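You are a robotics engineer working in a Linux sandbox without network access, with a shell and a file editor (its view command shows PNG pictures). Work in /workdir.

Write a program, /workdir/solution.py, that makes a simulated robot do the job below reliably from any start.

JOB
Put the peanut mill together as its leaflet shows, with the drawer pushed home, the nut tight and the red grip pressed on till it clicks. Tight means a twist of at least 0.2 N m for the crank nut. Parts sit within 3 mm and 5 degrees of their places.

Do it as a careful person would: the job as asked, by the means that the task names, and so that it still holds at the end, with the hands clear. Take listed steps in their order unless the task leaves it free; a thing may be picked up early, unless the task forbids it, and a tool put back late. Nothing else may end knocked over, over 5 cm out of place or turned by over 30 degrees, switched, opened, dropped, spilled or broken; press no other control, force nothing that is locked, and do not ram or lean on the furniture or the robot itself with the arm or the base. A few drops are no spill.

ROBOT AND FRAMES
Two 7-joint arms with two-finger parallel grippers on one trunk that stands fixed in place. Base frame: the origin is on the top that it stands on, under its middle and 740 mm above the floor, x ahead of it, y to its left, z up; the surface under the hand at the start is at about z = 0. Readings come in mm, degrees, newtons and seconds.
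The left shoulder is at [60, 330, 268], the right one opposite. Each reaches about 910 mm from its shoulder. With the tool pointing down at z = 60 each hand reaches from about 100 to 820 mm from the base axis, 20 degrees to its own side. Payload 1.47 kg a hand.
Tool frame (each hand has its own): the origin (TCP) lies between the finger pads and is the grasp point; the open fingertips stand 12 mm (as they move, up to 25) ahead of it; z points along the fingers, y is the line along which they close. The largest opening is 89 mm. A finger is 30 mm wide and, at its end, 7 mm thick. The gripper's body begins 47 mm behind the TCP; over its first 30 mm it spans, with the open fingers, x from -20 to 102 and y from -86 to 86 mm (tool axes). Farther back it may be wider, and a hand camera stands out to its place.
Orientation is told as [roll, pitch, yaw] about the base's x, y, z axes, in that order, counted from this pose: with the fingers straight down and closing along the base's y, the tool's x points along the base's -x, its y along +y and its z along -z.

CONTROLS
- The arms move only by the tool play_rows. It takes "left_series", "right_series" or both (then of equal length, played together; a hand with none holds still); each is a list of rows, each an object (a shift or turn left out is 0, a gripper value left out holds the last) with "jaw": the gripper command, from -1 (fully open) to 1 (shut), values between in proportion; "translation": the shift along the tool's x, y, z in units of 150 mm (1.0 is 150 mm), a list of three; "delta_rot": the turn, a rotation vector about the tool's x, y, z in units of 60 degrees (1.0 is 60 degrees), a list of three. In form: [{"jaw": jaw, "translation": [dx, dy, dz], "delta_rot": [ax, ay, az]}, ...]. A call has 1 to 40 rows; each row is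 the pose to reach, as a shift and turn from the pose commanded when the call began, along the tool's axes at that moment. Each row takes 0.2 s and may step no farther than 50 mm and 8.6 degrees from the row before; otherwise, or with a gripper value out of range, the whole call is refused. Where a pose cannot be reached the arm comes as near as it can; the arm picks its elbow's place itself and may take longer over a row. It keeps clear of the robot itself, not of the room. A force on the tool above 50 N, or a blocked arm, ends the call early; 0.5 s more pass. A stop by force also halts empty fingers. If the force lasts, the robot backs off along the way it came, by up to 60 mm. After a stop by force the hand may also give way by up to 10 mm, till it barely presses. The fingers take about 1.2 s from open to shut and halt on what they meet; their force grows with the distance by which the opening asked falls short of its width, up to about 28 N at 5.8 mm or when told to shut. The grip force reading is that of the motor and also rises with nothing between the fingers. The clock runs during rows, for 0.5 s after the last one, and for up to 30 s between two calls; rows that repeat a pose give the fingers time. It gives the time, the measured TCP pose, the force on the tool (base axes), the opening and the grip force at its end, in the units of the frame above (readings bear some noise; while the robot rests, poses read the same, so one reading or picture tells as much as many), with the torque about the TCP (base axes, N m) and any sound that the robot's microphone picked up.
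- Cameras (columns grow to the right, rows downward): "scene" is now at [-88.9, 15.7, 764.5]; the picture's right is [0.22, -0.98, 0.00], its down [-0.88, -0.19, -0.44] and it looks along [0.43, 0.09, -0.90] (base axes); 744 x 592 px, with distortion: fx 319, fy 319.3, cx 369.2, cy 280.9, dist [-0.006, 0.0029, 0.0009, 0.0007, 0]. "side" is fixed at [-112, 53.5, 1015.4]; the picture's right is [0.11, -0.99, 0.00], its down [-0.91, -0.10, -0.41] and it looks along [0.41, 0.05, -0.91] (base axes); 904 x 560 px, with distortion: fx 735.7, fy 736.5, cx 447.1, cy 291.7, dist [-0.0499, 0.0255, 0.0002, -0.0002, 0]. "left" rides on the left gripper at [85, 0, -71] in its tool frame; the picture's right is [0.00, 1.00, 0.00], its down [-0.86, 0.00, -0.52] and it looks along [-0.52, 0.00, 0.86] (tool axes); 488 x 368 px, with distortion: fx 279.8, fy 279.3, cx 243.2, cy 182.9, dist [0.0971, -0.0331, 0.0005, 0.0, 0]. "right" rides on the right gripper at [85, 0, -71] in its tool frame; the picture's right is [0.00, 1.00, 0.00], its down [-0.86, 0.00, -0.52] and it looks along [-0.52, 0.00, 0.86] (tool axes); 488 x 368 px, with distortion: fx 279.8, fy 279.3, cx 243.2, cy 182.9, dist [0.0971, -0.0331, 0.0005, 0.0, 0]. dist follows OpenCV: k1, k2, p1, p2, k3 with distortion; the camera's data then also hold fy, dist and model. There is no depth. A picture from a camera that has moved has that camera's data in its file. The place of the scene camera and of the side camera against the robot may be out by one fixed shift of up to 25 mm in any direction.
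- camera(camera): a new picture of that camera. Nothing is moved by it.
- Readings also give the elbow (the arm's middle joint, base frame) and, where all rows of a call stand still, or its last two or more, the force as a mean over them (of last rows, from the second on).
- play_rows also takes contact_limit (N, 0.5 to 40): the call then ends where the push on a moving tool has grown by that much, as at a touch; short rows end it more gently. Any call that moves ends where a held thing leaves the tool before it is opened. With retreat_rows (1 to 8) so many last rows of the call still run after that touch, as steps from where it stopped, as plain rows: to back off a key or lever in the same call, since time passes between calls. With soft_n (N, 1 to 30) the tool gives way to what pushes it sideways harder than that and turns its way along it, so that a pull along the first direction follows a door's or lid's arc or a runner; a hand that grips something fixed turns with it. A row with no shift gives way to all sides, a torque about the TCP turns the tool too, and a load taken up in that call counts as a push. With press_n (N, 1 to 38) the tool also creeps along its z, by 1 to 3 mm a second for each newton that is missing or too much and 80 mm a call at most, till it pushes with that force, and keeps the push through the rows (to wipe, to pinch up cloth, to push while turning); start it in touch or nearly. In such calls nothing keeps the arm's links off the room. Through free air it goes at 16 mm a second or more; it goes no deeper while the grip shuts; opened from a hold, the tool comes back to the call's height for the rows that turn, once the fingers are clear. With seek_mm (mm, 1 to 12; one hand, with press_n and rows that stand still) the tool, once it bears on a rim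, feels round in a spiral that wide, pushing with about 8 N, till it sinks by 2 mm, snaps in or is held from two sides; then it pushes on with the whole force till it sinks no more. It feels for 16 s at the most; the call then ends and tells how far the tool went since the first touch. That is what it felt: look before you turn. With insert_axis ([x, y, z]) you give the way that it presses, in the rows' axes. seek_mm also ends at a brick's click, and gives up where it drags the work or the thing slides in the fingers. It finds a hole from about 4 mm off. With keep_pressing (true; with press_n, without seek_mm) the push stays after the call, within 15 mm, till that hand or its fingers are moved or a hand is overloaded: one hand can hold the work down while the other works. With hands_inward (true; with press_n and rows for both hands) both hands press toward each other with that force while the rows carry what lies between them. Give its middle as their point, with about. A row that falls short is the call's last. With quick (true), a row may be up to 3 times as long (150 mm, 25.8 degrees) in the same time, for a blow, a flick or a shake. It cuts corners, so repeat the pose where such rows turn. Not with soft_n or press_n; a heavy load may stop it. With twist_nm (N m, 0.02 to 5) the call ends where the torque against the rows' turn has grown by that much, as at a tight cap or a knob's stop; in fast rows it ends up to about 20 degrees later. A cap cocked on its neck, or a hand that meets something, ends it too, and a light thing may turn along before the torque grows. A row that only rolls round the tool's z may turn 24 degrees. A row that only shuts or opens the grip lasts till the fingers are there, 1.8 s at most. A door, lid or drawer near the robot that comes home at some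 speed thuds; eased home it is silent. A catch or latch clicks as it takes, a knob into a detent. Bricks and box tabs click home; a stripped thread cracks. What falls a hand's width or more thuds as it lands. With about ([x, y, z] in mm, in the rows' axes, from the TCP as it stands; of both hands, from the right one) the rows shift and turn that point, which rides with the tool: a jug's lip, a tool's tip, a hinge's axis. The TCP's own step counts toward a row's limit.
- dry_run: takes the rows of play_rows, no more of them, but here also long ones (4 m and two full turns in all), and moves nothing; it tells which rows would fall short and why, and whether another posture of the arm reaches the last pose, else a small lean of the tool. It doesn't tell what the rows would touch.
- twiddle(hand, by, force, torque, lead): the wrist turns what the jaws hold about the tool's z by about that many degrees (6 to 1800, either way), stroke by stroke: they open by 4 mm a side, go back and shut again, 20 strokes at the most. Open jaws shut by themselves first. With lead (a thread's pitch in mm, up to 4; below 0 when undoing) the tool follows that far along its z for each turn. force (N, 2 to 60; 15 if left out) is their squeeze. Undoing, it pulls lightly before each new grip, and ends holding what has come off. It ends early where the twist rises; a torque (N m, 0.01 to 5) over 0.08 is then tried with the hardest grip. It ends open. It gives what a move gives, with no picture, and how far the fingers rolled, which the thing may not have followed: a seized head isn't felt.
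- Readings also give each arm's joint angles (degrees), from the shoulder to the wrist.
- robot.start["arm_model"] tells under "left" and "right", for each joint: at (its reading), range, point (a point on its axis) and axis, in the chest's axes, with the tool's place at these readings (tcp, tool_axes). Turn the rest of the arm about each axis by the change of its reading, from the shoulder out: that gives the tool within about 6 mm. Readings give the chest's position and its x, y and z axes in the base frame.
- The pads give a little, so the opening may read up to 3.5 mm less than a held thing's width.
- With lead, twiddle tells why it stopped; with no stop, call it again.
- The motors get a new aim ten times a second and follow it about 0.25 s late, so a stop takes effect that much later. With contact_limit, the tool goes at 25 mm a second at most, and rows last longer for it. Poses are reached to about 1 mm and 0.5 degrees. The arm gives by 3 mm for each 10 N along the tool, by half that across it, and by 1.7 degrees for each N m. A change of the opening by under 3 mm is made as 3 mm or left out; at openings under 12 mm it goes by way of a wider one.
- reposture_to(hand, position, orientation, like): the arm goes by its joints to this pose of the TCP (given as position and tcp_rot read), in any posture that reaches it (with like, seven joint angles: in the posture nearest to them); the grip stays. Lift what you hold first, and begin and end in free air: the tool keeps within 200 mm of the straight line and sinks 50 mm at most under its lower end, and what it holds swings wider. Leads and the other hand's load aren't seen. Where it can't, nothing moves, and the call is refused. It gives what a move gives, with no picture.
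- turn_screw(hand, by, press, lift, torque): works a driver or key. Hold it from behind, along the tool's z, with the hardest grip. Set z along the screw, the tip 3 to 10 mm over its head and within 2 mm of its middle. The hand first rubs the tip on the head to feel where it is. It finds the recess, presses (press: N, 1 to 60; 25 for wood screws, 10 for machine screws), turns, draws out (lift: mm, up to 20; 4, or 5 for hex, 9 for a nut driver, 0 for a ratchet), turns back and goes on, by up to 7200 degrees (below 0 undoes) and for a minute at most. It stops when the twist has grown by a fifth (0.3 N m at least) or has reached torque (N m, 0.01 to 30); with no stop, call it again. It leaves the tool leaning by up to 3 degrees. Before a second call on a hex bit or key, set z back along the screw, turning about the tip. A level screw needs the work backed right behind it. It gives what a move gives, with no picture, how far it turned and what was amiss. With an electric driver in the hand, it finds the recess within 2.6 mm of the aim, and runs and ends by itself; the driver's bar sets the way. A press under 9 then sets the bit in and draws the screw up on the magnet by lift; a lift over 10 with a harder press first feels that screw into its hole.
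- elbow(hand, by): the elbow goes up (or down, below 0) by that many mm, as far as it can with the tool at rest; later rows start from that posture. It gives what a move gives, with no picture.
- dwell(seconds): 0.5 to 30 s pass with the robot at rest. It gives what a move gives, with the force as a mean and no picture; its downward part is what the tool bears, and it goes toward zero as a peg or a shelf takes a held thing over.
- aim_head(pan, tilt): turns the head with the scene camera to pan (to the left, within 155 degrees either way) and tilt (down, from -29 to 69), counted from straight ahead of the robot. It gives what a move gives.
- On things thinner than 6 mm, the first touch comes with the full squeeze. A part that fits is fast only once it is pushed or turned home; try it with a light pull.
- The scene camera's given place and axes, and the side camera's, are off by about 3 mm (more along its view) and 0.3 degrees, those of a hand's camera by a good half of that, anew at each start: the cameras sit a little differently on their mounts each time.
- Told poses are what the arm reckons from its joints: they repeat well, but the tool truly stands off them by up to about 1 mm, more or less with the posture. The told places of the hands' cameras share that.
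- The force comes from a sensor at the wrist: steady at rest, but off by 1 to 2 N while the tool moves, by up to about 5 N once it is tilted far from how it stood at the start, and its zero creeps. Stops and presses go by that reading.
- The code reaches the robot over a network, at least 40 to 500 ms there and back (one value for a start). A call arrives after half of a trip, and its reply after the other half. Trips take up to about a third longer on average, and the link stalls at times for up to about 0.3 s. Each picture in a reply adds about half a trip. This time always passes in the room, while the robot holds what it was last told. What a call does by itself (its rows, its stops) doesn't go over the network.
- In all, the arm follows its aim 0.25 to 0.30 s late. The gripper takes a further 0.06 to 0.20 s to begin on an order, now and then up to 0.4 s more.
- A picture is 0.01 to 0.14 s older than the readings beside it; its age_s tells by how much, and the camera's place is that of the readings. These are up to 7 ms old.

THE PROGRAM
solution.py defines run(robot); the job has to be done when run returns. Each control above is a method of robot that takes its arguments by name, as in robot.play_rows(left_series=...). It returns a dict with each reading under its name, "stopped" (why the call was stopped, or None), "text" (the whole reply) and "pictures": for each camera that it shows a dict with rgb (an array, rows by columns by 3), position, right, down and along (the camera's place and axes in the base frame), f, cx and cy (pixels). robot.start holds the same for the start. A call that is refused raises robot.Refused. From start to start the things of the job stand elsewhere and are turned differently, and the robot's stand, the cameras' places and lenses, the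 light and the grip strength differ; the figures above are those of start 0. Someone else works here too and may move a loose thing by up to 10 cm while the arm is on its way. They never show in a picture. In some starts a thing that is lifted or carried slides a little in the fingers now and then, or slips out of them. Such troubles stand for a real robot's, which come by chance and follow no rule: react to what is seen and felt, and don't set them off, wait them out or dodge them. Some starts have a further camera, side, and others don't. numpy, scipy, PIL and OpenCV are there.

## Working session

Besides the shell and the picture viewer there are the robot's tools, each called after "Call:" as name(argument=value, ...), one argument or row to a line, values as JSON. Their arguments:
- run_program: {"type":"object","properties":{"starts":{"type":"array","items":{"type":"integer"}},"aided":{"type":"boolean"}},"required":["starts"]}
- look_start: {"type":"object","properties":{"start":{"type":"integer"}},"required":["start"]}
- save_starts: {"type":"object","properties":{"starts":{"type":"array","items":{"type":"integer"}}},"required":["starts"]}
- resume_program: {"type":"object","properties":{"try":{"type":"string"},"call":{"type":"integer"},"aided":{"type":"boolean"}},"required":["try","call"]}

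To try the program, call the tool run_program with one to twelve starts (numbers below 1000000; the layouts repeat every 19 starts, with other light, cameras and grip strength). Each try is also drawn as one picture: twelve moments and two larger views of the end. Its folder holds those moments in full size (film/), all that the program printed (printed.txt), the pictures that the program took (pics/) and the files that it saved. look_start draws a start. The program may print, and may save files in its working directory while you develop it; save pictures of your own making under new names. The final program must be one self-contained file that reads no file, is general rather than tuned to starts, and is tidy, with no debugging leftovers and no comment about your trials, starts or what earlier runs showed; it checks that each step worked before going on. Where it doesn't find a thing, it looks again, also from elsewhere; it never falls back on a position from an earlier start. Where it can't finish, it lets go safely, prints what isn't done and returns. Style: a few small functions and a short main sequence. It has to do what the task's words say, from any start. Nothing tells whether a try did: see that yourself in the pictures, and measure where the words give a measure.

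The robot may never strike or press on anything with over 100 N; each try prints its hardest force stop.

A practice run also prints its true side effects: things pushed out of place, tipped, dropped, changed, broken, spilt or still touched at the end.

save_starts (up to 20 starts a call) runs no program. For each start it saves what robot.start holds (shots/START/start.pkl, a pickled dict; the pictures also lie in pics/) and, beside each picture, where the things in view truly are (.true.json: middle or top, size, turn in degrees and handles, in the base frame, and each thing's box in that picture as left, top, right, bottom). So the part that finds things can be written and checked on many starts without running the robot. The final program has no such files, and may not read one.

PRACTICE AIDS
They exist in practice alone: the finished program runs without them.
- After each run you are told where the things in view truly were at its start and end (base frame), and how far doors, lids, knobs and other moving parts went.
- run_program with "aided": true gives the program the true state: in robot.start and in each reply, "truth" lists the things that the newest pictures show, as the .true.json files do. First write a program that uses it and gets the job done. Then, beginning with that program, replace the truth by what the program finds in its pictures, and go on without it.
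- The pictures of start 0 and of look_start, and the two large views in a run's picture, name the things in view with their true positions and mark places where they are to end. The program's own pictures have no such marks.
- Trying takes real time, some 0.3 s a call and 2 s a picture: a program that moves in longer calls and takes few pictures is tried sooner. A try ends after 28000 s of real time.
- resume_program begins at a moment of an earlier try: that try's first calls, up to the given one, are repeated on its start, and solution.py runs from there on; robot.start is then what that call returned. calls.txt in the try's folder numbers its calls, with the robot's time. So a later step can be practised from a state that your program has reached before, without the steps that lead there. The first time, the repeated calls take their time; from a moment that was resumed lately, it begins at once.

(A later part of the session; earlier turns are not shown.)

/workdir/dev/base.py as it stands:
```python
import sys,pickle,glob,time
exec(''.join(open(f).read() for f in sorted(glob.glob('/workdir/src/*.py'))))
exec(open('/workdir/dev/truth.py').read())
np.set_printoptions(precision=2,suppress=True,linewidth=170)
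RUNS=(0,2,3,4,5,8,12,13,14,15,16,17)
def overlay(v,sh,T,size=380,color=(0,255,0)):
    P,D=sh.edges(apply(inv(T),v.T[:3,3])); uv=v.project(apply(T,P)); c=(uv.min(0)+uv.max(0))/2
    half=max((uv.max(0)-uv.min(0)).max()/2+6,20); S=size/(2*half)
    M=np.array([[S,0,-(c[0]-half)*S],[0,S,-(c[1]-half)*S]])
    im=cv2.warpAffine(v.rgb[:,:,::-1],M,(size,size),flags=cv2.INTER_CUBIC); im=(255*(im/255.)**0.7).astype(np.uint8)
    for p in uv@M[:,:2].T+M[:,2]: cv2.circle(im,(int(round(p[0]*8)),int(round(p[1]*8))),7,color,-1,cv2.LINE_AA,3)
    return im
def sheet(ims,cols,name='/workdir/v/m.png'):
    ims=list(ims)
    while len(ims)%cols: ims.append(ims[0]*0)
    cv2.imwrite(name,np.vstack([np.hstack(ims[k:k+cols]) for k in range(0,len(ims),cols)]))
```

```bash
cd /workdir; cat src/e_cell.py src/f_find.py src/g_plan.py
```

```text
# ---------------------------------------------------------------- the workplace

def outside(*beyond):
    """The distance from a box, given how far beyond each of its faces a point lies."""
    return norm(np.maximum(np.stack(beyond, -1), 0)) + np.minimum(np.max(beyond, 0), 0)


class Cell:
    """The robot and where things are believed to be."""

    def __init__(self, robot):
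        self.robot, self.poses, self.mill, self.board = robot, {}, [], flat(330, 20, 0)
        self.arms = [Arm(self, side) for side in ("left", "right")]

    def mate(self, arm):
        return self.arms[arm is self.arms[0]]

    def off_board(self, points):
        x, y, _ = np.moveaxis(apply(inv(self.board), points), -1, 0)
        return outside(np.abs(x) - 170, np.abs(y) - 380)

    def gap(self, balls, skip=()):
        """The clearance of sets of balls from the table, board, leaflet, walls, shelves, screens and parts."""
        points, radius = balls[..., :3], balls[..., 3]
        x, _, z = np.moveaxis(points, -1, 0)
        bx, by, _ = np.moveaxis(apply(inv(self.board), points), -1, 0)
        room = np.min([outside((174 + 0.5 * z - bx) * 0.89, np.abs(by) - 290, z - 270), 365 - bx, 760 - by,
                       outside(-bx, 590 - z), outside(520 - by, 590 - z), outside(x + 195, z - 420)], 0)
        gap = np.min([room - 4, z, outside(self.off_board(points), z - BOARD_TOP)], 0)
        for name, T in self.poses.items():
            shape = SHAPES[name]
            near = norm(points - apply(T, shape.middle)) - radius < shape.radius + 30
            if name not in skip and near.any():
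                gap[near] = np.minimum(gap[near], shape.gap(apply(inv(T), points[near])))
        return (gap - radius).min(1, initial=99)

    def look(self, arm):
        view = View(self.robot.camera(camera=arm.side)["pictures"][arm.side], arm.lens)
        view.block(np.vstack([balls[0] for a in self.arms for balls in a.balls(a.q, a.width)]))
        return view

    def look_at(self, point, yaw=None, pitch=18, distance=300, arms=None):
        """Brings a free hand's camera above the point, as near as can be to the given yaw and pitch, and looks."""
        options = np.array(list(itertools.product((distance, distance - 40), range(0, 360, 20), pitch + np.arange(-24, 49, 12))))
        tools = np.array([facing(np.array(point), *option) for option in options])
        wish = (distance - options[:, 0]) / 40 + np.abs(options[:, 2] - pitch) / 12 + np.maximum(0, 170 - tools[:, 2, 3]) / 10
        if yaw is not None:
            wish += np.abs(wrap(options[:, 1] - yaw)) / 20
        plans = []
        for arm in arms or [a for a in self.arms if not a.held and not a.helping]:
            q, cost = arm.reach(tools, WIDEST)
            cost += wish + norm(q - arm.q) / 150
            plans.append((cost.min(), arm, q[cost.argmin()]))
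        cost, arm, q = min(plans, key=lambda plan: plan[0])
        if cost == np.inf:
            raise Trouble("no hand can look there")
        arm.go(q)
        return self.look(arm)

    def others(self, name):
        held = [(a.held[0], a.T @ a.held[1]) for a in self.arms if a.held]
        return [(SHAPES[n], T) for n, T in {**self.poses, **dict(held)}.items() if n != name]


# ---------------------------------------------------------------- finding things

TILE = 42
GRID = np.array(list(itertools.product(np.arange(-19.5, 20, 3), repeat=2)), np.float32)
SURVEY = ((290, 100, 0), (290, 330, 20), (420, 330, 170), (420, 100, 180), (170, 60, 150), (170, 260, None))
BY_SIZE = ("body", "hopper", "guide", "drawer", "ring", "crank", "spindle", "stand", "grip", "nut")
FOUND = 0.26
LEANS = [turn(x, y) for x, y in ((0, 0), (20, 0), (-20, 0), (0, 20), (0, -20))]


def guesses(shape, rest, yaws, places, views, maps):
    """The best few poses of a thing that rests in the given way near one of the places."""
    scores = sweep(shape, rest, yaws, places, GRID, views, maps)
    found = []
    for k in np.argsort(-scores, None)[:600]:
        tile, yaw, cell = np.unravel_index(k, scores.shape)
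        T = flat(*places[tile] + (*GRID[cell], 0), yaws[yaw]) @ rest
        if all(np.abs(apply(T, shape.hull) - apply(other, shape.hull)).max() > 12 for other in found):
            found.append(T)
        if len(found) == 5:
            break
    return found


def colour(points, views):
    """The shares of red, green and blue at the points; None if no view shows them."""
    seen = [v.rgb[tuple(v.project(p).astype(int)[::-1])] + 4.0 for v in views for p in points if v.shows(p)]
    return np.median([rgb / rgb.sum() for rgb in seen], 0) if seen else None


def match(cell, name, T, views, doubt, blur=3):
    """Fits a part; gives its pose and how well it matches."""
    shape = SHAPES[name]
    T, share, count = fit(shape, T, views, doubt, blur, others=cell.others(name))
    tint = colour(apply(T, shape.middle) + 5 * np.vstack([EYE[:2, :3], -EYE[:2, :3]]), views)
    if name in ("grip", "nut") and tint is not None and (tint[0] - tint[1] > 0.22) != (name == "grip"):
        share /= 2
    if cell.gap(np.c_[apply(T, shape.hull), np.zeros(len(shape.hull))][None], (name,))[0] < -4:
        share /= 2
    return T, share * count / (count + 15)


def search(cell, name, views, near=None):
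    """The pose, resting or leaning, in which a thing best matches the views, and how well."""
    shape = SHAPES[name]
    maps = [view.edge_maps(2, cell.others(name)) for view in views]
    places = np.array(list(itertools.product(range(70, 600, TILE), range(-470, 560, TILE), (0, BOARD_TOP))), float)
    off = cell.off_board(places)
    places = places[np.where(places[:, 2] > 0, off < 25, off > -20)]
    if near is not None:
        places = places[norm(places[:, :2] - near[:2]) < 160]
    found = []
    for stance in STANCES[name]:
        period = SYMMETRY.get(name, 360) if abs(stance[2, 2]) > 0.99 else 360
        yaws = np.arange(0, period, 450 / max(20, shape.radius))
        starts = guesses(shape, resting(name, stance), yaws, places, views, maps)
        level = sorted((match(cell, name, T, views, (4, 4, 0.7, 0.3, 0.3, 5)) for T in starts), key=lambda f: -f[1])
        leaning = [match(cell, name, about(apply(T, shape.middle), lean) @ T, views, (5, 5, 5, 8, 8, 5), 4)
                   for T, _ in level[:2] for lean in LEANS]
        odds = 1 if stance is STANCES[name][0] or name in ("grip", "spindle") else 0.85
        found += [(T, odds * share) for T, share in level] + [(T, 0.9 * odds * share) for T, share in leaning]
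        found.sort(key=lambda f: -f[1])
        if DEBUG: DEBUG(name, stance, found)
        if found[0][1] > 0.33:
            break
    return found[0]


def find_board(cell, views):
    places = np.array(list(itertools.product(range(290, 400, TILE), range(-80, 150, TILE), [0])))
    starts = guesses(SHAPES["board"], EYE, np.linspace(-4, 4, 9), places, views, [v.edge_maps(3, []) for v in views])
    cell.board = max((fit(SHAPES["board"], T, views, (8, 8, 0.1, 0.01, 0.01, 1), 4) for T in starts), key=lambda f: f[1])[0]


def glances(cell, looks):
    """The views (point, yaw, pitch, distance) that a hand can get."""
    views = []
    for look in looks:
        with contextlib.suppress(Trouble):
            views.append(cell.look_at(*look))
    return views


def face_opening(cell, views):
    """Turns the body's pose so that its -y side is the one that is not brown wood."""
    T = cell.poses["body"]
    sides = [T @ turn(z=yaw) for yaw in (0, 90, 180, 270)]
    views += glances(cell, [(apply(side, (0, -30, 40)), heading(side[:, 1]), 0, 280) for side in sides])
    patch = [(x, -50, z) for x in (-12, 0, 12) for z in (18, 26)]
    tints = [colour(apply(side, patch), [v for v in views if unit(apply(inv(side), v.T[:3, 3]) - patch[0])[1] < -0.25])
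             for side in sides]
    brown = np.array([np.nan if tint is None else tint[0] - tint[2] for tint in tints])
    if DEBUG: print("brown", brown)
    side = sides[np.nan_to_num(brown, nan=0.55 * np.nanmax(brown)).argmin()]
    cell.poses["body"] = match(cell, "body", side, views, (3, 3, 0.3, 0.1, 0.1, 2))[0]


def survey(cell):
    """Looks over the whole workplace and finds all things that are not yet on the mill."""
    views = glances(cell, [((x, side * y, BOARD_TOP), yaw and side * yaw, 18, 320) for side in (1, -1) for x, y, yaw in SURVEY])
    find_board(cell, views)
    loose = [name for name in BY_SIZE if name not in cell.mill]
    for name in loose:
        cell.poses.pop(name, None)
    for name in loose:
        T, share = search(cell, name, views)
        if share > FOUND:
            cell.poses[name] = T
            if name == "body":
                face_opening(cell, views)


def confirm(cell, name, views, doubt=(4, 4, 0.7, 0.5, 0.5, 4)):
    """Refines the pose of a thing; False if the views don't show it there."""
    T, share = match(cell, name, cell.poses[name], views, doubt)
    if share > FOUND:
        cell.poses[name] = T
    return share > FOUND


def locate(cell, name):
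    """Makes sure where a loose thing is now: looks at its place, then round it, then everywhere."""
    if name in cell.poses:
        middle = apply(cell.poses[name], SHAPES[name].middle)
        views = [cell.look_at(middle, None, 18, 260)]
        if confirm(cell, name, views):
            return
        del cell.poses[name]
        views = glances(cell, [(middle, yaw, 15, 300) for yaw in (0, 120, 240)])
        T, share = search(cell, name, views, middle)
        if share > FOUND:
            cell.poses[name] = T
            return
    survey(cell)
    if name not in cell.poses:
        raise Trouble("the %s is nowhere to be seen" % name)
DEBUG = None


# ---------------------------------------------------------------- taking and setting down

ALL_ROUND = range(0, 360, 30)
# Where each part can be held: the point between the pads, the closing line's turn from the part's y,
# the width there, and how far the fingertips reach past the point.
HOLDS = {
    "drawer": [((0, -14, 25), 90, 55, 12), ((0, 56.5, 32), 0, 3, 6)],
    "ring": [((0, 0, 17), 0, 52, 4.5)],
    "spindle": [((0, 0, 82), 0, 12, 12), ((0, 0, 60), 0, 12, 4.5)],
    "hopper": [((0, 48.6, 52), 0, 3, 4), ((0, 0, 6.4), 0, 61.6, 3)],
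    "guide": [((0, 0, 17), 0, 23, 4.5)],
    "crank": [((0, 0, 7), 0, 22, 4.5)],
    "nut": [((0, 0, 9), 0, 27.4, 4.5)],
    "grip": [((0, 0, 26.7), 0, 27.8, 6)],
}


def pinch(width, depth, pitch=0, aside=0):
    """The tool pose that holds the origin from above."""
    return turn(y=pitch) @ DOWN @ shift(aside, 0, depth - fingertip(width))


def opening(width):
    return min(width + 26, WIDEST)


@functools.cache
def grasps_of(name):
    """For each hold: its width, the tool poses (in the part's frame) that keep clear of the part, and their drawbacks."""
    result = []
    for rank, (point, yaw, width, depth) in enumerate(HOLDS[name]):
        spins = ALL_ROUND if name in SYMMETRY else [0]
        flips = (0, 180) if any(point[:2]) or name not in SYMMETRY else [0]
        options = np.array(list(itertools.product(spins, flips, range(-165, 181, 15), (0, -8, 8))))
        tools = np.array([turn(z=spin) @ flat(*point, yaw + flip) @ pinch(width, depth, pitch, aside)
                          for spin, flip, pitch, aside in options])
        clear = np.ones(len(tools), bool)
        for jaws, back, margin in (width, 0, -3), (opening(width), 0, 1.5), (opening(width), 25, 1.5):
            balls = hand_balls(tools @ shift(z=-back), jaws)
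            clear &= (SHAPES[name].gap(balls[..., :3]) - balls[..., 3]).min(1) > margin
        result.append((width, tools[clear], (rank + np.abs(options[:, 3]) / 8)[clear]))
    return result


def slant_cost(tools):
    """The drawback of a tool that does not point down, above all with its camera underneath."""
    return 4 * (1 + tools[..., 2, 2]) ** 0.75 + 2 * np.maximum(0, -tools[..., 2, 0]) + 50 * np.maximum(0, tools[..., 2, 2] - 0.2)


def plan_move(cell, name, goals, ways, arms=None, mate_q=None):
    """How best to take a part so that it can be brought to one of the goals: (arm, grasp, width, posture) or None."""
    best, plan = 60, None
    for (width, grasps, drawback), arm in itertools.product(grasps_of(name), arms or cell.arms):
        tools = cell.poses[name] @ grasps
        drawback = drawback + slant_cost(tools) + slant_cost(goals[0] @ grasps)
        usable = np.flatnonzero((drawback < 20) & (tools[:, 2, 2] < -0.3) & (np.abs(tools[:, 2, 1]) < 0.5))
        usable = usable[cell.gap(hand_balls(tools[usable], width), (name,)) > 1.5]
        postures, cost = arm.reach(tools[usable], opening(width), (name,), ((shift(z=80), 0), (EYE, 60)))
        cost += drawback[usable]
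        for k in np.argsort(cost)[:40]:
            if cost[k] + 1.5 >= best:
                break
            there = place_costs(cell, arm, name, goals @ grasps[usable[k]], width, ways, mate_q)[1].min()
            if cost[k] + there < best:
                best, plan = cost[k] + there, (arm, grasps[usable[k]], width, postures[k])
    return plan


def place_costs(cell, arm, name, tools, width, ways, mate_q=None):
    postures, cost = arm.reach(tools, width + 14, (name,), ((EYE, 50), *ways), mate_q)
    return postures, np.where(cell.gap(hand_balls(tools, width), (name,)) > 0.5, cost, np.inf)


def take(cell, name, arm, grasp, width, posture):
    """Grips a part and lifts it."""
    arm.jaws(WIDEST)
    arm.go(posture)
    if not confirm(cell, name, [cell.look(arm)]):
        raise Moved("the %s is not where it was" % name)
    goal = cell.poses[name] @ grasp
    arm.jaws(opening(width))
    for back, step in (35, 10), (12, 5), (0, 2):
        arm.line(goal @ shift(z=-back), step, contact_limit=5)
        if norm((goal @ shift(z=-back) - arm.T)[:3, 3]) > 3.5:
            raise Trouble("the fingers met something beside the %s" % name)
    in_hand = inv(arm.T) @ cell.poses[name]
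    arm.jaws(0)
    if abs(arm.width - width - 0.5) > 3.5:
        raise Trouble("the fingers missed the %s" % name)
    arm.held, arm.grip = (name, shift(y=(inv(grasp) - in_hand)[1, 3]) @ in_hand), arm.width
    del cell.poses[name]
    arm.line(shift(z=20) @ arm.T, 5)
    arm.line(shift(z=60) @ arm.T, 15)
    check_hold(cell, arm, cell.look(arm))


def check_hold(cell, arm, view):
    """Finds how the part now sits in the fingers."""
    name, in_hand = arm.held
    if arm.width < arm.grip - 3:
        raise Trouble("the %s slipped out" % name)
    pad = apply(arm.T, (0, 0, fingertip(arm.width) - 5))
    fits = []
    for x, z, pitch in itertools.product((0, -4, 4), (0, 4, 8), (0, -9, 9)):
        start = about(pad, turn(*arm.T[:3, 1] * pitch)) @ arm.T @ shift(x, 0, z) @ in_hand
        T, share, _ = fit(SHAPES[name], start, [view], (1.5, 0.4, 1, 1.5, 3, 3), 2.5, arm.T)
        fits.append((share - 0.03 * bool(fits), T))
        if fits[0][0] > 0.45:
            break
    share, T = max(fits, key=lambda f: f[0])
    if share < 0.2:
        raise Trouble("the %s does not sit well in the fingers" % name)
    arm.held = name, inv(arm.T) @ T


def carry(cell, arm, goals, ways):
    """Brings the held part to the end of the last way from the goal that suits best, and gives that goal."""
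    name, in_hand = arm.held
    postures, cost = place_costs(cell, arm, name, goals @ inv(in_hand), arm.width, ways)
    if cost.min() == np.inf:
        raise Trouble("the %s can't be brought to its place" % name)
    arm.go(postures[cost.argmin()])
    return goals[cost.argmin()]


def steer(arm, pose, step=10, **options):
    """Moves the held part to a pose."""
    return arm.line(pose @ inv(arm.held[1]), step, **options)


def let_go(cell, arm):
    name, in_hand = arm.held
    cell.poses[name], arm.held = arm.T @ in_hand, None
    arm.jaws(min(arm.width + 14, WIDEST))
    arm.line(arm.T @ shift(z=-50), 10)
    arm.jaws(WIDEST)


# The room that the drawer needs in front of the body.
RUNWAY = Box((-47, 47), (-176, -70), (12.5, 80))


def free_poses(cell, name, stance):
    """Poses on the board, clear of everything, where both arms reach well."""
    spots = apply(cell.board, list(itertools.product(range(-120, 121, 30), range(-330, 331, 30), [BOARD_TOP])))
    taken = [apply(T, SHAPES[n].hull) for n, T in cell.poses.items()]
    if "drawer" not in cell.mill:
        taken.append(apply(cell.poses["body"], RUNWAY.points[::4]))
    room = np.minimum(norm(spots[:, None, :2] - np.vstack(taken)[:, :2]).min(1), 15 - cell.off_board(spots))
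    room -= norm(apply(resting(name, stance), SHAPES[name].hull)[:, :2]).max()
    score = norm(spots[:, :2] - (330, 0)) / 5 - np.minimum(room, 55) + 1000 * (room < 15)
    return np.array([flat(*spot, yaw) @ resting(name, stance) for spot in spots[np.argsort(score)[:6]] for yaw in ALL_ROUND])


def set_down(cell, arm, goals):
    goal = carry(cell, arm, goals, ((shift(z=60), 0),))
    check_hold(cell, arm, cell.look(arm))
    steer(arm, shift(z=12) @ goal, 5, contact_limit=4)
    steer(arm, shift(z=-3) @ goal, 1, contact_limit=3)
    let_go(cell, arm)


def restage(cell, name):
    """Sets a part down on a free spot, as nearly upright as it can be got in one go."""
    for stance in sorted(STANCES[name], key=tilt_of):
        goals = free_poses(cell, name, stance)
        plan = plan_move(cell, name, goals, ((shift(z=60), 0),))
        if plan:
            take(cell, name, *plan)
            return set_down(cell, plan[0], goals)
    raise Trouble("no hand can take the %s" % name)


def fetch(cell, name, goals, ways, arms=None, mate_q=None):
    """Takes a part so that it can be brought to one of the goals; sets it down elsewhere first if need be."""
    for _ in range(4):
        locate(cell, name)
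        plan = plan_move(cell, name, goals, ways, arms, mate_q)
        with contextlib.suppress(Moved):
            if plan:
                take(cell, name, *plan)
                return plan[0]
            restage(cell, name)
    raise Trouble("the %s can't be taken in a way that suits its place" % name)
```

```bash
cd /workdir; cat src/h_steps.py src/i_crank.py src/j_main.py
```

```text
# ---------------------------------------------------------------- the steps

# For each part of the stack: the heights (above the body's foot) at which it first meets the mill
# and at which it sits, and the part on which it is centred.
SEATS = {"ring": (76, 66, "body"), "spindle": (88, 57.5, "body"), "hopper": (171, 76, "ring"),
         "guide": (164, 124.8, "spindle"), "crank": (171, 147.4, "guide"), "nut": (171, 166, "crank"),
         "grip": (171.5, 163, "crank")}
PIN = 69.5
PROBES = [(0, 0)] + [(r * np.cos(a), r * np.sin(a)) for r, n in ((1.1, 6), (2.2, 10)) for a in np.arange(n) * 2 * np.pi / n]


def seat(cell, name, yaw, height=None):
    """The pose of a part over the middle of the one that it goes on."""
    _, level, base = SEATS[name]
    x, y, _ = apply(cell.poses[base], (PIN * (name == "grip"), 0, {"body": 70, "spindle": 95}.get(base, 15)))
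    return flat(x, y, BOARD_TOP + (height or level), yaw)


def seats(cell, name, yaws=ALL_ROUND):
    """The poses in which a part may sit, and the way down to them."""
    meet, level, _ = SEATS[name]
    return np.array([seat(cell, name, yaw) for yaw in yaws]), ((shift(z=meet - level + 25), 0),)


def height(arm):
    return (arm.T @ arm.held[1])[2, 3] - BOARD_TOP


def check_mill(cell):
    """Looks whether the mill still stands where it did."""
    if not confirm(cell, "body", [cell.look_at(apply(cell.poses["body"], (0, 0, 50)), None, 18, 300)], (3, 3, 0.3, 0.1, 0.1, 2)):
        raise Trouble("the body is not where it was")


def aim(cell, arm):
    """Looks at the held part and at what it goes on."""
    view = cell.look(arm)
    check_hold(cell, arm, view)
    confirm(cell, SEATS[arm.held[0]][2], [view], (1.5, 1.5, 0.5, 0.2, 0.2, 1))


def lower(cell, arm, yaw, low_enough):
    """Lowers the held part onto the mill by touch; where it lands too high, it tries again a little aside."""
    name = arm.held[0]
    meet, level, _ = SEATS[name]
    aim(cell, arm)
    steer(arm, seat(cell, name, yaw, meet + 12), 5, contact_limit=4)
    start = meet + 4
    for probe in PROBES:
        steer(arm, shift(*probe) @ seat(cell, name, yaw, start + 3), 3)
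        aim(cell, arm)
        for stop, step in (start, 2), (min(start, level + 16), 3), (level - 4, 1.2):
            if steer(arm, shift(*probe) @ seat(cell, name, yaw, stop), step, contact_limit=3)["stopped"]:
                break
        if height(arm) < low_enough:
            return
        start = height(arm) + 3
        arm.line(shift(z=6) @ arm.T, 3)
    raise Trouble("the %s does not go into its place" % name)


def release(cell, arm):
    """Lets go of a part on the mill and looks whether it sits."""
    name = arm.held[0]
    let_go(cell, arm)
    seen = confirm(cell, name, [cell.look(arm)], (2, 2, 1.5, 2, 2, 4))
    if not seen or tilt_of(cell.poses[name]) > 9 or norm((cell.poses[name] - seat(cell, name, 0))[:3, 3]) > 5:
        raise Trouble("the %s does not sit in its place" % name)


def stack(cell, name):
    check_mill(cell)
    yaws = heading(cell.poses["body"][:, 0]) + np.array((0, 120, 240) if name == "guide" else ALL_ROUND)
    arm = fetch(cell, name, *seats(cell, name, yaws))
    goal = carry(cell, arm, *seats(cell, name, yaws))
    lower(cell, arm, heading(goal[:, 0]), SEATS[name][1] + 2.8)
    release(cell, arm)


def clear_runway(cell):
    for name in list(HOLDS)[1:]:
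        for _ in range(3):
            if name in cell.poses and RUNWAY.gap(apply(inv(cell.poses["body"]) @ cell.poses[name], SHAPES[name].points)).min() < 0:
                locate(cell, name)
                with contextlib.suppress(Moved):
                    restage(cell, name)


def slide_drawer_in(cell):
    """Carries the drawer into the opening as far as the fingers let it go."""
    def at(y, z=13.5):
        return cell.poses["body"] @ shift(0, y, z)
    ways = (at(-57) @ inv(at(-116)), 0), (at(-57) @ inv(at(-116)), 50), (shift(z=50), 0)
    arm = fetch(cell, "drawer", at(-116)[None], ways)
    carry(cell, arm, at(-116)[None], ways)
    for y, z in (-116, 25), (-114, 13.5):
        view = cell.look(arm)
        check_hold(cell, arm, view)
        confirm(cell, "body", [view], (1.5, 1.5, 0.3, 0.1, 0.1, 1))
        steer(arm, at(y, z), 5, contact_limit=5)
    for x, z in (0, 0), (0, 1.2), (1.5, 0.6), (-1.5, 0.6), (0, -1):
        steer(arm, at(-112, 13.5 + z) @ shift(x), 3)
        steer(arm, at(-57, 13.5 + z) @ shift(x), 2, contact_limit=5)
        if (inv(at(0)) @ arm.T @ arm.held[1])[1, 3] > -66:
            return let_go(cell, arm)
        steer(arm, at(-118, 14), 5)
        check_hold(cell, arm, cell.look(arm))
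    raise Trouble("the drawer does not go into the opening")


def push(cell, tools, start, end, force):
    """Pushes with the shut fingers from the poses' start to their end; gives how far short of it they stopped."""
    ways = (end @ inv(start), 0), (shift(z=50), 0)
    plans = [(arm, *arm.reach(start @ tools, 0, (), ways[1:])) for arm in cell.arms if not arm.helping]
    arm, postures, cost = min(plans, key=lambda plan: (plan[2] + slant_cost(start @ tools)).min())
    k = (cost + slant_cost(start @ tools)).argmin()
    if cost[k] == np.inf:
        raise Trouble("no hand reaches the drawer's knob")
    arm.jaws(0)
    arm.go(postures[k])
    arm.line(start @ tools[k], 5, contact_limit=5)
    arm.line(end @ tools[k], 1.5, contact_limit=force)
    short = norm((end @ tools[k] - arm.T)[:3, 3])
    arm.line(start @ tools[k], 10)
    arm.line(shift(z=60) @ arm.T, 15)
    arm.jaws(WIDEST)
    return short


def fit_drawer(cell, name):
    check_mill(cell)
    if name not in cell.poses or norm((inv(cell.poses["body"]) @ cell.poses[name])[:2, 3]) > 80:
        clear_runway(cell)
        slide_drawer_in(cell)
    tools = np.array([shift(0, -71.5, 22) @ turn(z=yaw) @ pinch(0, 7) for yaw in (90, 270)])
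    for force in 8, 16, 30:
        body = cell.poses["body"]
        out = (inv(body) @ cell.poses[name])[1, 3]
        short = push(cell, tools, body @ shift(0, out - 10, 12.3), body @ shift(0, -15, 12.3), force)
        cell.poses[name] = body @ shift(0, -15 - short, 12.3)
        views = glances(cell, [(apply(body, (0, -50, 40)), heading(body[:, 1]) + aside, 10, 220) for aside in (-50, 50)])
        confirm(cell, "body", views, (3, 3, 0.3, 0.1, 0.1, 2))
        if confirm(cell, name, views) and (inv(cell.poses["body"]) @ cell.poses[name])[1, 3] > -21.5:
            return
    raise Trouble("the drawer does not go home")


def holding_pose(crank):
    """The level tool pose that has the crank's end between the fingers, a little below its top."""
    x, y, z = apply(crank, (PIN, 0, 8.4))
    return flat(x, y, z - 18, heading(crank[:, 0])) @ shift(fingertip(14) - 11) @ turn(y=90) @ DOWN


def team(cell, yaws):
    """A yaw of the crank at which one hand can hold its end while the other works from above.

    Gives (yaw, helper, its posture on the way in, its posture when holding) or None.
    """
    tools = np.array([holding_pose(seat(cell, "crank", yaw)) for yaw in yaws])
    above = np.array([seat(cell, "crank", yaw, 172) @ pinch(27, 4.5) for yaw in ALL_ROUND])
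    best, plan = np.inf, None
    for helper in cell.arms:
        postures, cost = helper.reach(tools, 32, ("crank", "nut", "grip"), ((EYE, 50),))
        for k in np.flatnonzero(cost < 30):
            holding = helper.solve(tools[k:k + 1], postures[k:k + 1])[0][0]
            work = cell.mate(helper).reach(above, 40, ("crank", "nut", "grip", "spindle"), ((shift(z=45), 0),), holding)[1]
            total = cost[k] + np.minimum(work, 20).mean()
            if (work < 20).sum() >= 6 and total < best:
                best, plan = total, (yaws[k], helper, postures[k], holding)
    return plan


def best_yaw(cell):
    plan = team(cell, np.arange(0, 360, 10))
    if not plan:
        raise Trouble("the two hands can't work together at the crank")
    return plan[0]


def roll(arm, angle, step, **options):
    """Turns the tool about its own axis; clockwise from above for a tool that points down."""
    n = max(1, int(np.ceil(abs(angle) / step)))
    return arm.play([{"delta_rot": [0, 0, angle * k / n / 60]} for k in range(1, n + 1)], **options)


def roll_range(cell, arm, width):
    """How far the tool can roll back and forth from where it is."""
    limits = []
    for way in -1, 1:
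        angles = way * np.arange(5, 340, 5)
        q = arm.q + np.outer(angles * arm.spin, np.arange(7) == 6)
        free = (np.abs(q[:, 6]) < 162) & (arm.gap(q, width, ("crank", "nut", "grip", "spindle", "guide")) > 1)
        limits.append(way * 5 * np.argmin(free))
    return limits


def rollable(arm, tools, angle, width, skip):
    """The posture above one of the tool poses from which the tool can roll by the angle, and the pose's index."""
    postures, cost = arm.reach(tools, width, skip, ((shift(z=45), 0),))
    for share in 0.5, 1:
        rolled = postures + np.eye(7)[6] * share * angle * arm.spin
        cost[(np.abs(rolled[:, 6]) > 162) | (arm.gap(rolled, width, skip, mate_q=arm.cell.mate(arm).rest) < 2)] = np.inf
    return cost.min(), arm, postures[cost.argmin()], cost.argmin()


def find_crank(cell):
    """Looks which way the crank points."""
    middle = seat(cell, "crank", 0)[:3, 3]
    views = glances(cell, [(middle, None, 18, 220)])
    yaw = heading(cell.poses["crank"][:, 0])
    for turned in (0,), range(8, 360, 8):
        starts = [seat(cell, "crank", yaw + angle) @ turn(y=0 if "nut" in cell.mill else 4) for angle in turned]
        T, share = max((match(cell, "crank", T, views, (1.5, 1.5, 0.7, 2, 2, 4)) for T in starts), key=lambda f: f[1])
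        if share > FOUND:
            cell.poses["crank"] = T
            if "grip" in cell.mill:
                cell.poses["grip"] = T @ shift(PIN, 0, 8.4)
            return heading(T[:, 0])
    raise Trouble("the crank is not on the spindle")


def turn_crank(cell, yaw):
    """Turns the crank to a yaw, by its hub or by the nut on it."""
    level, width = (21.4, 27.4) if "nut" in cell.mill else (7, 22)
    skip = ("crank", "nut", "grip", "spindle")
    for _ in range(5):
        now = find_crank(cell)
        angle = np.clip(wrap(now - yaw), -100, 100)
        if abs(angle) < 3:
            return
        tools = np.array([seat(cell, "crank", now + flip) @ shift(z=level) @ pinch(width, 4.5) for flip in (0, 180)])
        cost, arm, posture, k = min((rollable(arm, tools, angle, width + 20, skip) for arm in cell.arms), key=lambda p: p[0])
        if cost == np.inf:
            break
        arm.go(posture)
        arm.jaws(width + 20)
        for rise in 15, 0:
            arm.line(shift(z=rise) @ tools[k], 4, contact_limit=4)
        arm.jaws(0)
        roll(arm, angle, 6, twist_nm=0.1)
        arm.jaws(width + 14)
        arm.line(shift(z=50) @ arm.T, 10)
        arm.jaws(WIDEST)
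        cell.poses["crank"] = seat(cell, "crank", now - angle)
    raise Trouble("the crank can't be turned to its place")


def fit_crank(cell, name):
    """Sets the crank on the spindle and turns it, pressing lightly, till it sinks over the hexagon."""
    check_mill(cell)
    level = SEATS[name][1]
    yaw = best_yaw(cell) + 70
    arm = fetch(cell, name, *seats(cell, name, [yaw - 35]))
    goals, ways = seats(cell, name, yaw + np.array([0, 20, -20, 40, -40, 80, -80, 130, -130, 180]))
    for k, goal in enumerate(goals):
        cost, _, posture, _ = rollable(arm, goal[None] @ inv(arm.held[1]), 75, arm.width + 14, (name, "spindle"))
        if cost < np.inf:
            break
    yaw = heading(carry(cell, arm, goals[k:k + 1], ways)[:, 0])
    lower(cell, arm, yaw, level + 14.5)
    for probe in PROBES[:7]:
        steer(arm, shift(*probe) @ seat(cell, name, yaw, height(arm) + 1.5), 3)
        roll(arm, 70, 2.5, press_n=2)
        arm.line(shift(z=level - 3 - height(arm)) @ arm.T, 1.2, contact_limit=4)
        if height(arm) < level + 2.8:
            return release(cell, arm)
    raise Trouble("the crank does not go over the hexagon")


def prepare_top(cell, name):
    """Has one hand hold the crank's end; the other lowers the part onto its place, unless it is there already."""
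    check_mill(cell)
    plan = team(cell, [find_crank(cell)])
    if not plan:
        turn_crank(cell, best_yaw(cell))
        plan = team(cell, [find_crank(cell)])
    if not plan:
        raise Trouble("no hand can hold the crank")
    _, helper, posture, holding = plan
    worker = cell.mate(helper)
    there = name in cell.poses and norm((cell.poses[name] - seat(cell, name, 0))[:3, 3] / (1, 1, 2.5)) < 5
    if not there:
        fetch(cell, name, *seats(cell, name), [worker], holding)
    helper.go(posture)
    confirm(cell, "crank", [cell.look(helper)], (1, 1, 0.7, 1.5, 1.5, 3))
    goal = holding_pose(cell.poses["crank"])
    helper.jaws(34)
    for back in 25, 0:
        helper.line(goal @ shift(z=-back), 3, contact_limit=3)
    helper.helping = True
    if norm((goal - helper.T)[:3, 3]) > 3:
        raise Trouble("the fingers met something at the crank's end")
    helper.jaws(18 if name == "nut" else 0)
    if not there:
        lower(cell, worker, heading(carry(cell, worker, *seats(cell, name))[:, 0]), SEATS[name][1] + 2.8)
    return worker, helper


def go_above(arm, tools, width):
    """Brings the tool 45 mm above one of the poses, and gives that pose."""
    postures, cost = arm.reach(tools, width, ("crank", "nut", "grip", "spindle"), ((shift(z=45), 0),))
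    if cost.min() == np.inf:
        raise Trouble("the %s hand can't reach the top of the mill" % arm.side)
    arm.go(postures[cost.argmin()])
    return tools[cost.argmin()]


def withdraw(arm):
    """Opens the fingers a little and draws the hand back along them."""
    arm.jaws(min(arm.width + 14, WIDEST))
    arm.line(arm.T @ shift(z=-50), 8)
    arm.jaws(WIDEST)
    arm.helping = False


def regrip_nut(cell, arm, level, angle):
    """Lets the nut go, rolls by the angle and grips it again with the tool on the mill's axis."""
    arm.jaws(38)
    roll(arm, angle, 22)
    arm.line(flat(*cell.poses["body"][:2, 3], BOARD_TOP + level + 10, heading(-arm.T[:, 0])) @ pinch(27.4, 4.5), 3)
    arm.jaws(0)
    if abs(arm.width - 27.5) > 3:
        raise Trouble("the nut is not between the fingers")


def twist(reply, arm):
    return reply[arm.side + "_moment"][2]


def fit_nut(cell, name):
    """Runs the nut down in long strokes, then tightens it in short ones."""
    worker, helper = prepare_top(cell, name)
    level, home = SEATS[name][1], SEATS["crank"][1] + 12.4
    if worker.held:
        roll(worker, min(90, roll_range(cell, worker, 30)[1]), 15, press_n=4)
        cell.poses[name], worker.held = seat(cell, name, 0), None
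    else:
        level = np.clip(cell.poses[name][2, 3] - BOARD_TOP, home, level)
        tool = go_above(worker, np.array([seat(cell, name, yaw, level + 10) @ pinch(27.4, 4.5) for yaw in ALL_ROUND]), 45)
        worker.jaws(45)
        worker.line(tool, 4, contact_limit=4)
    turned = 0
    while True:
        back, forth = roll_range(cell, worker, 38)
        regrip_nut(cell, worker, max(home, level - turned / 360), back)
        worker.play([{}] * 3, press_n=12)
        turned += forth - back
        if roll(worker, forth - back, 20, press_n=12, twist_nm=0.1)["stopped"]:
            break
        if turned > 4000 or forth - back < 60:
            raise Trouble("the nut does not run down")
    for _ in range(6):
        back, forth = roll_range(cell, worker, 38)
        across = wrap(heading(worker.T[:, 0]) - heading(helper.T[:, 2]) - 20, 180)
        regrip_nut(cell, worker, home, min((across + k for k in (-180, 0, 180)), key=lambda a: max(back - a, a + 45 - forth)))
        before = twist(worker.call("dwell", seconds=0.5), worker)
        reply = roll(worker, 45, 2.5, twist_nm=0.26)
        tight = abs(twist(reply, worker) - before) > 0.23
        if tight:
            break
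    withdraw(worker)
    cell.poses[name] = seat(cell, name, 0, home)
    seen = confirm(cell, name, [cell.look(worker), cell.look(helper)], (1.5, 1.5, 2, 1, 1, 1))
    withdraw(helper)
    if not (tight and seen and cell.poses[name][2, 3] < BOARD_TOP + home + 2.5):
        raise Trouble("the nut is not tight on the crank")


def fit_grip(cell, name):
    worker, helper = prepare_top(cell, name)
    if worker.held:
        let_go(cell, worker)
    top = seat(cell, name, 0, cell.poses[name][2, 3] - BOARD_TOP + 36)
    worker.jaws(0)
    tool = go_above(worker, np.array([top @ turn(z=yaw) @ pinch(0, 0) for yaw in ALL_ROUND]), 0)
    withdraw(helper)


def point_crank(cell, _):
    turn_crank(cell, heading(cell.poses["body"][:, 0]))


STEPS = {"drawer": fit_drawer, "ring": stack, "spindle": stack, "hopper": stack, "guide": stack,
         "crank": fit_crank, "nut": fit_nut, "grip": fit_grip}
```

```bash
cd /workdir; cat dev/dbg.py dev/truth.py dev/x2.py dev/mock.py dev/p.sh; ls runs; ps aux | grep python | head
```

```text
import pickle,time,os
np.set_printoptions(precision=2,suppress=True,linewidth=170)
NPIC=[0]
def overlay(v,items,tag):
    im=cv2.resize(v.rgb[:,:,::-1],None,fx=2,fy=2,interpolation=cv2.INTER_CUBIC); im=(255*(im/255.)**0.7).astype(np.uint8)
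    for k,(sh,T) in enumerate(items):
        P,D=visible_edges(sh,T,v,[x for j,x in enumerate(items) if j!=k])
        if len(P):
            for p in v.project(apply(T,P))*2+.5: cv2.circle(im,(int(round(p[0]*8)),int(round(p[1]*8))),7,[(0,255,0),(255,0,255),(0,255,255)][k%3],-1,cv2.LINE_AA,3)
    cv2.putText(im,tag,(5,25),0,.8,(0,0,255),2)
    cv2.imwrite('o%03d_%s.jpg'%(NPIC[0],tag.replace(' ','_')),im); NPIC[0]+=1
def say(tag,arm,r):
    print('%-14s t=%.0f p=%s F=%s M=%s w=%.1f gf=%.0f %s %s'%(tag,r['clock'],arm.T[:3,3].round(1),arm.force.round(1),np.array(r[arm.side+'_moment']).round(2),arm.width,r[arm.side+'_grasp_force'],(r['stopped'] or '')[:70],{k:v for k,v in r.items() if k not in STD and v and 'mean force' not in k and 'joints allow' not in k and 'stopped in' not in k}or''))
STD={'clock','stopped','text','pictures','truth','chest position','chest axes','head pan, tilt','arm_model'}|{s+k for s in('left','right') for k in('_position','_tcp_rot','_wrist_force','_moment','_gripper_width','_grasp_force','_joint angles','_elbow')}
def pose(T): return '%s tilt %.1f yaw %.1f'%(T[:3,3].round(2),tilt_of(T),heading(T[:3,0]))

def restore(robot,path):
    cell=Cell(robot); cell.poses,cell.board,st=pickle.load(open(path,'rb'))
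    for a,(l,h) in zip(cell.arms,st): a.lens,a.held=l,h
    return cell
_call=Arm.call; VERB=True
def dcall(self,control,**k):
    q0=self.q
    try:
        r=_call(self,control,**k)
        if control=='reposture_to' and (r['stopped'] or np.abs(self.q-k['like']).max()>15): print('STOPPED',q0.round(),np.round(k['like']),self.q.round(),r['stopped'])
        return r
    except self.cell.robot.Refused as e:
        if VERB: print('REFUSED',control,self.q.round(),np.round(k.get('like',0)),str(e)[:300], self.gap(np.array(k['like'])).round() if 'like' in k else '')
        raise
Arm.call=dcall

TRUE_NAMES = {'peanut mill body':'body','meal drawer':'drawer','grinding ring':'ring','grinding spindle':'spindle','mill hopper':'hopper','spindle guide':'guide','mill crank':'crank','crank nut':'nut','crank grip':'grip','peanut mill board':'board'}
CENTRE = dict(body=(0,0,38),drawer=(0,0,21.5),ring=(0,0,11),spindle=(0,0,56.5),hopper=(0,0,28),guide=(0,0,10.2),crank=(34.5,0,12),nut=(0,0,7),grip=(0,0,18),board=(0,0,11.6))
def truth_poses(things):
    out={}
    for t in things:
        n=TRUE_NAMES.get(t['name'])
        if n:
            T=flat(*t['centre'],t['yaw']+(90 if n=='board' else 0))@turn(y=t['tilt'])@shift(*-np.array(CENTRE[n]))
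            if not t['tilt'] and abs(T[2,3]-12)<1: T[2,3]=12
            if n=='board': T[2,3]=0
            out[n]=T
    return out
def truth(cell,names):
    r=cell.robot.camera(camera='scene'); TP=truth_poses(r['truth'])
    for s in('left','right'): TP.update(truth_poses(cell.robot.camera(camera=s)['truth']))
    B=TP.get('body',cell.poses['body'])
    f=lambda T:'(%.0f %.0f %.1f t%.0f y%.0f)'%(*T[:3,3],tilt_of(T),heading(T[:3,0]))
    print(' TRUE',*[n+f(inv(B)@TP[n]) for n in names if n in TP])
def run(robot):
    cell=restore(robot,'/workdir/runs/014_start9/state_nut.pkl'); L,R=cell.arms; print(L.spin,R.spin)
    cell.mill=['body','drawer','ring','spindle','hopper','guide','crank','nut']; cell.poses['nut']=seat(cell,'nut',0,160); N=['spindle','guide','crank','grip']
    withdraw(L); truth(cell,N)
    global take,lower
    t0=take
    def take(cell,name,arm,g,w,q):
        print('take',name,arm.side,'tilt',round(tilt_of(cell.poses[name]@g@DOWN)),'in part',round(tilt_of(g@DOWN)),pose(cell.poses[name])); t0(cell,name,arm,g,w,q); print(' held',arm.width,(arm.held[1]-inv(g))[:3,3])
    def lower(cell,arm,yaw,low):
        aim(cell,arm); overlay(cell.look(arm),[(SHAPES['grip'],arm.T@arm.held[1]),(SHAPES['crank'],cell.poses['crank'])],'hover')
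        steer(arm,seat(cell,'grip',yaw,180),5); aim(cell,arm); print(pose(cell.poses['crank'])); truth(cell,N); print(pose(inv(cell.poses['body'])@arm.T@arm.held[1]))
        overlay(cell.look(cell.mate(arm)),[(SHAPES['grip'],arm.T@arm.held[1]),(SHAPES['crank'],cell.poses['crank'])],'side')
        steer(arm,seat(cell,'grip',yaw,174),2)
        say('down',arm,steer(arm,seat(cell,'grip',yaw,153),1,contact_limit=3)); print(height(arm)); truth(cell,N)
    worker,helper=prepare_top(cell,'grip'); let_go(cell,worker); truth(cell,N); overlay(cell.look(helper),[],'placed')
    pickle.dump((cell.poses,cell.board,[(a.lens,a.held) for a in cell.arms]),open('state_grip.pkl','wb'))
    top=seat(cell,'grip',0,cell.poses['grip'][2,3]-12+36)
    worker.jaws(0); tool=go_above(worker,np.array([top@turn(z=y)@pinch(0,0) for y in ALL_ROUND]),0)
    worker.line(shift(z=8)@tool,5); say('touch',worker,worker.line(shift(z=-6)@tool,1,contact_limit=2)); z0=helper.T[2,3]; up=0
    for k in range(22):
        rows=[{'translation':[0,0,1/150]}]*2; sag=z0-helper.T[2,3]
        r=worker.call('play_rows',**{worker.side+'_series':rows,helper.side+'_series':[{'translation':[sag/150,0,0]}]*2})
        print('%.1f F%s H%s sag %.1f'%((worker.T-tool)[2,3],worker.force.round(),helper.force.round(),z0-helper.T[2,3]),{k:v for k,v in r.items() if k not in STD and 'mean' not in k and 'allow' not in k})
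        if 'click' in r['text'] or worker.force[2]>42: print(r['text'][-300:]); break
    truth(cell,N); overlay(cell.look(helper),[],'pressed')
    worker.call('play_rows',**{worker.side+'_series':[{'translation':[0,0,-k/150]} for k in(4,8,12,30)],helper.side+'_series':[{'translation':[-k*abs(helper.force[2])*.15/150,0,0]} for k in(.4,.8,1,1)]})
    withdraw(helper); truth(cell,N)
"""kinematic mock: checks the planning on the layouts"""
import base,json,os,traceback
from base import *
class Rb:
    class Refused(Exception): pass
def layout(i):
    st=pickle.load(open(f'/workdir/shots/{i}/start.pkl','rb')); TP={}
    for f in glob.glob(f'/workdir/shots/{i}/pics/*.true.json'): TP.update(truth_poses(json.load(open(f))['things']))
    for j in (i,i+19):
        if os.path.exists(f'/workdir/v/det{j}.pkl'):
            b,res=pickle.load(open(f'/workdir/v/det{j}.pkl','rb')); TP.setdefault('board',b)
            for n,r in res.items():
                if n=='stand' and r[1]>.28 or n!='stand' and (n not in TP or tilt_of(TP[n])>3): TP[n]=r[0]
    return st,TP
LOG=[]
def call(self,control,**k):
    r={'stopped':None,'text':'click',self.side+'_moment':[0,0,0]}
    if control=='reposture_to': self.q=np.array(k['like'])
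    if control=='play_rows':
        rows=k[self.side+'_series']; T0=self.T
        if 'jaw' in rows[-1]:
            self.width=(1-rows[-1]['jaw'])/2*WIDEST
            if self.width<1: self.width=getattr(self,'expect',27.5)
        else:
            for row in rows[3::4]+rows[-1:]:
                G=T0@shift(*np.array(row.get('translation',[0,0,0]))*150)@turn(*np.array(row.get('delta_rot',[0,0,0]))*60)
                q,ok=self.solve(G[None],self.q[None],30); self.q=q[0]
                if not ok[0] or abs(self.q[6])>175: LOG.append('SHORT(%s)'%self.q.round()); break
        if k.get('twist_nm') and abs(rows[-1]['delta_rot'][2])>.7: r['stopped']='twist' if k.get('press_n') else None; r[self.side+'_moment']=[0,0,.3]
    self.T=self.tool_at(self.q)[0]
    return r
Arm.call=call; Cell.look=lambda c,a:None
base.match=lambda cell,name,T,views,doubt,blur=3:(T,.6)
base.check_hold=lambda *a:None
_take=base.take
def take(cell,name,arm,g,w,q):
    arm.expect=w; LOG.append('%s:%s%.0f/%.0f'%(name[:3],arm.side[0],tilt_of(cell.poses[name]@g@DOWN),tilt_of(g@DOWN))); _take(cell,name,arm,g,w,q); arm.expect=27.5
base.take=take
_sd=base.set_down
def sd(cell,arm,goals):
    n=arm.held[0]; _sd(cell,arm,goals); cell.poses[n]=shift(z=3)@cell.poses[n]; LOG.append('>(%.0f,%.0f)'%tuple(cell.poses[n][:2,3]))
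base.set_down=sd
_lg=base.let_go
def lg(cell,arm):
    n=arm.held[0]; _lg(cell,arm)
    if n in SEATS and norm((cell.poses[n]-seat(cell,n,0))[:3,3])<12: cell.poses[n][2,3]=12+SEATS[n][1]
base.let_go=lg
_p=base.push
base.push=lambda *a:_p(*a)+4
_t=base.team
def team(cell,yaws):
    p=_t(cell,yaws); LOG.append('team%s'%('%.0f%s'%(p[0],p[1].side[0]) if p else None)); return p
base.team=team
if __name__=='__main__':
  for i in map(int,sys.argv[1:]):
    st,TP=layout(i); rb=Rb(); rb.start=st; c=Cell(rb); c.board=TP.pop('board'); c.poses=TP; c.mill=['body']; LOG.clear(); t=time.time()
    for a in c.arms: a.line(shift(-20,0,235-a.T[2,3])@a.T)
    try:
        for n,f in STEPS.items(): f(c,n); c.mill.append(n)
        point_crank(c,None)
        for a in c.arms: a.park()
    except Trouble as e: LOG.append('FAIL %s in %s'%(e,[f.name for f in traceback.extract_tb(e.__traceback__)][1:]))
    print(i,*LOG,round(time.time()-t),flush=True)
#!/bin/bash
d=$(ls -dt /workdir/runs/*/ | head -1); echo $d; cut -c1-${1:-250} $d/printed.txt
002_start0
003_start0
004_start1
005_start0
006_start0
007_start1
008_start0
008_start12
008_start13
008_start14
008_start15
008_start16
008_start17
008_start2
008_start3
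008_start4
008_start5
008_start8
009_start9
010_start9
011_start9
012_start9
013_start9
014_start9
015_start9
016_start9
017_start9
018_start19
018_start20
018_start21
018_start22
018_start23
018_start24
018_start25
018_start26
018_start27
018_start28
019_start28
020_start28
021_start28
022_start19
023_start21
023_start22
023_start23
023_start26
023_start27
023_start28
023_start31
023_start32
023_start35
023_start37
024_start9
agent     4472  0.0  0.0   4320  2656 ?        S    02:08   0:00 grep python
```

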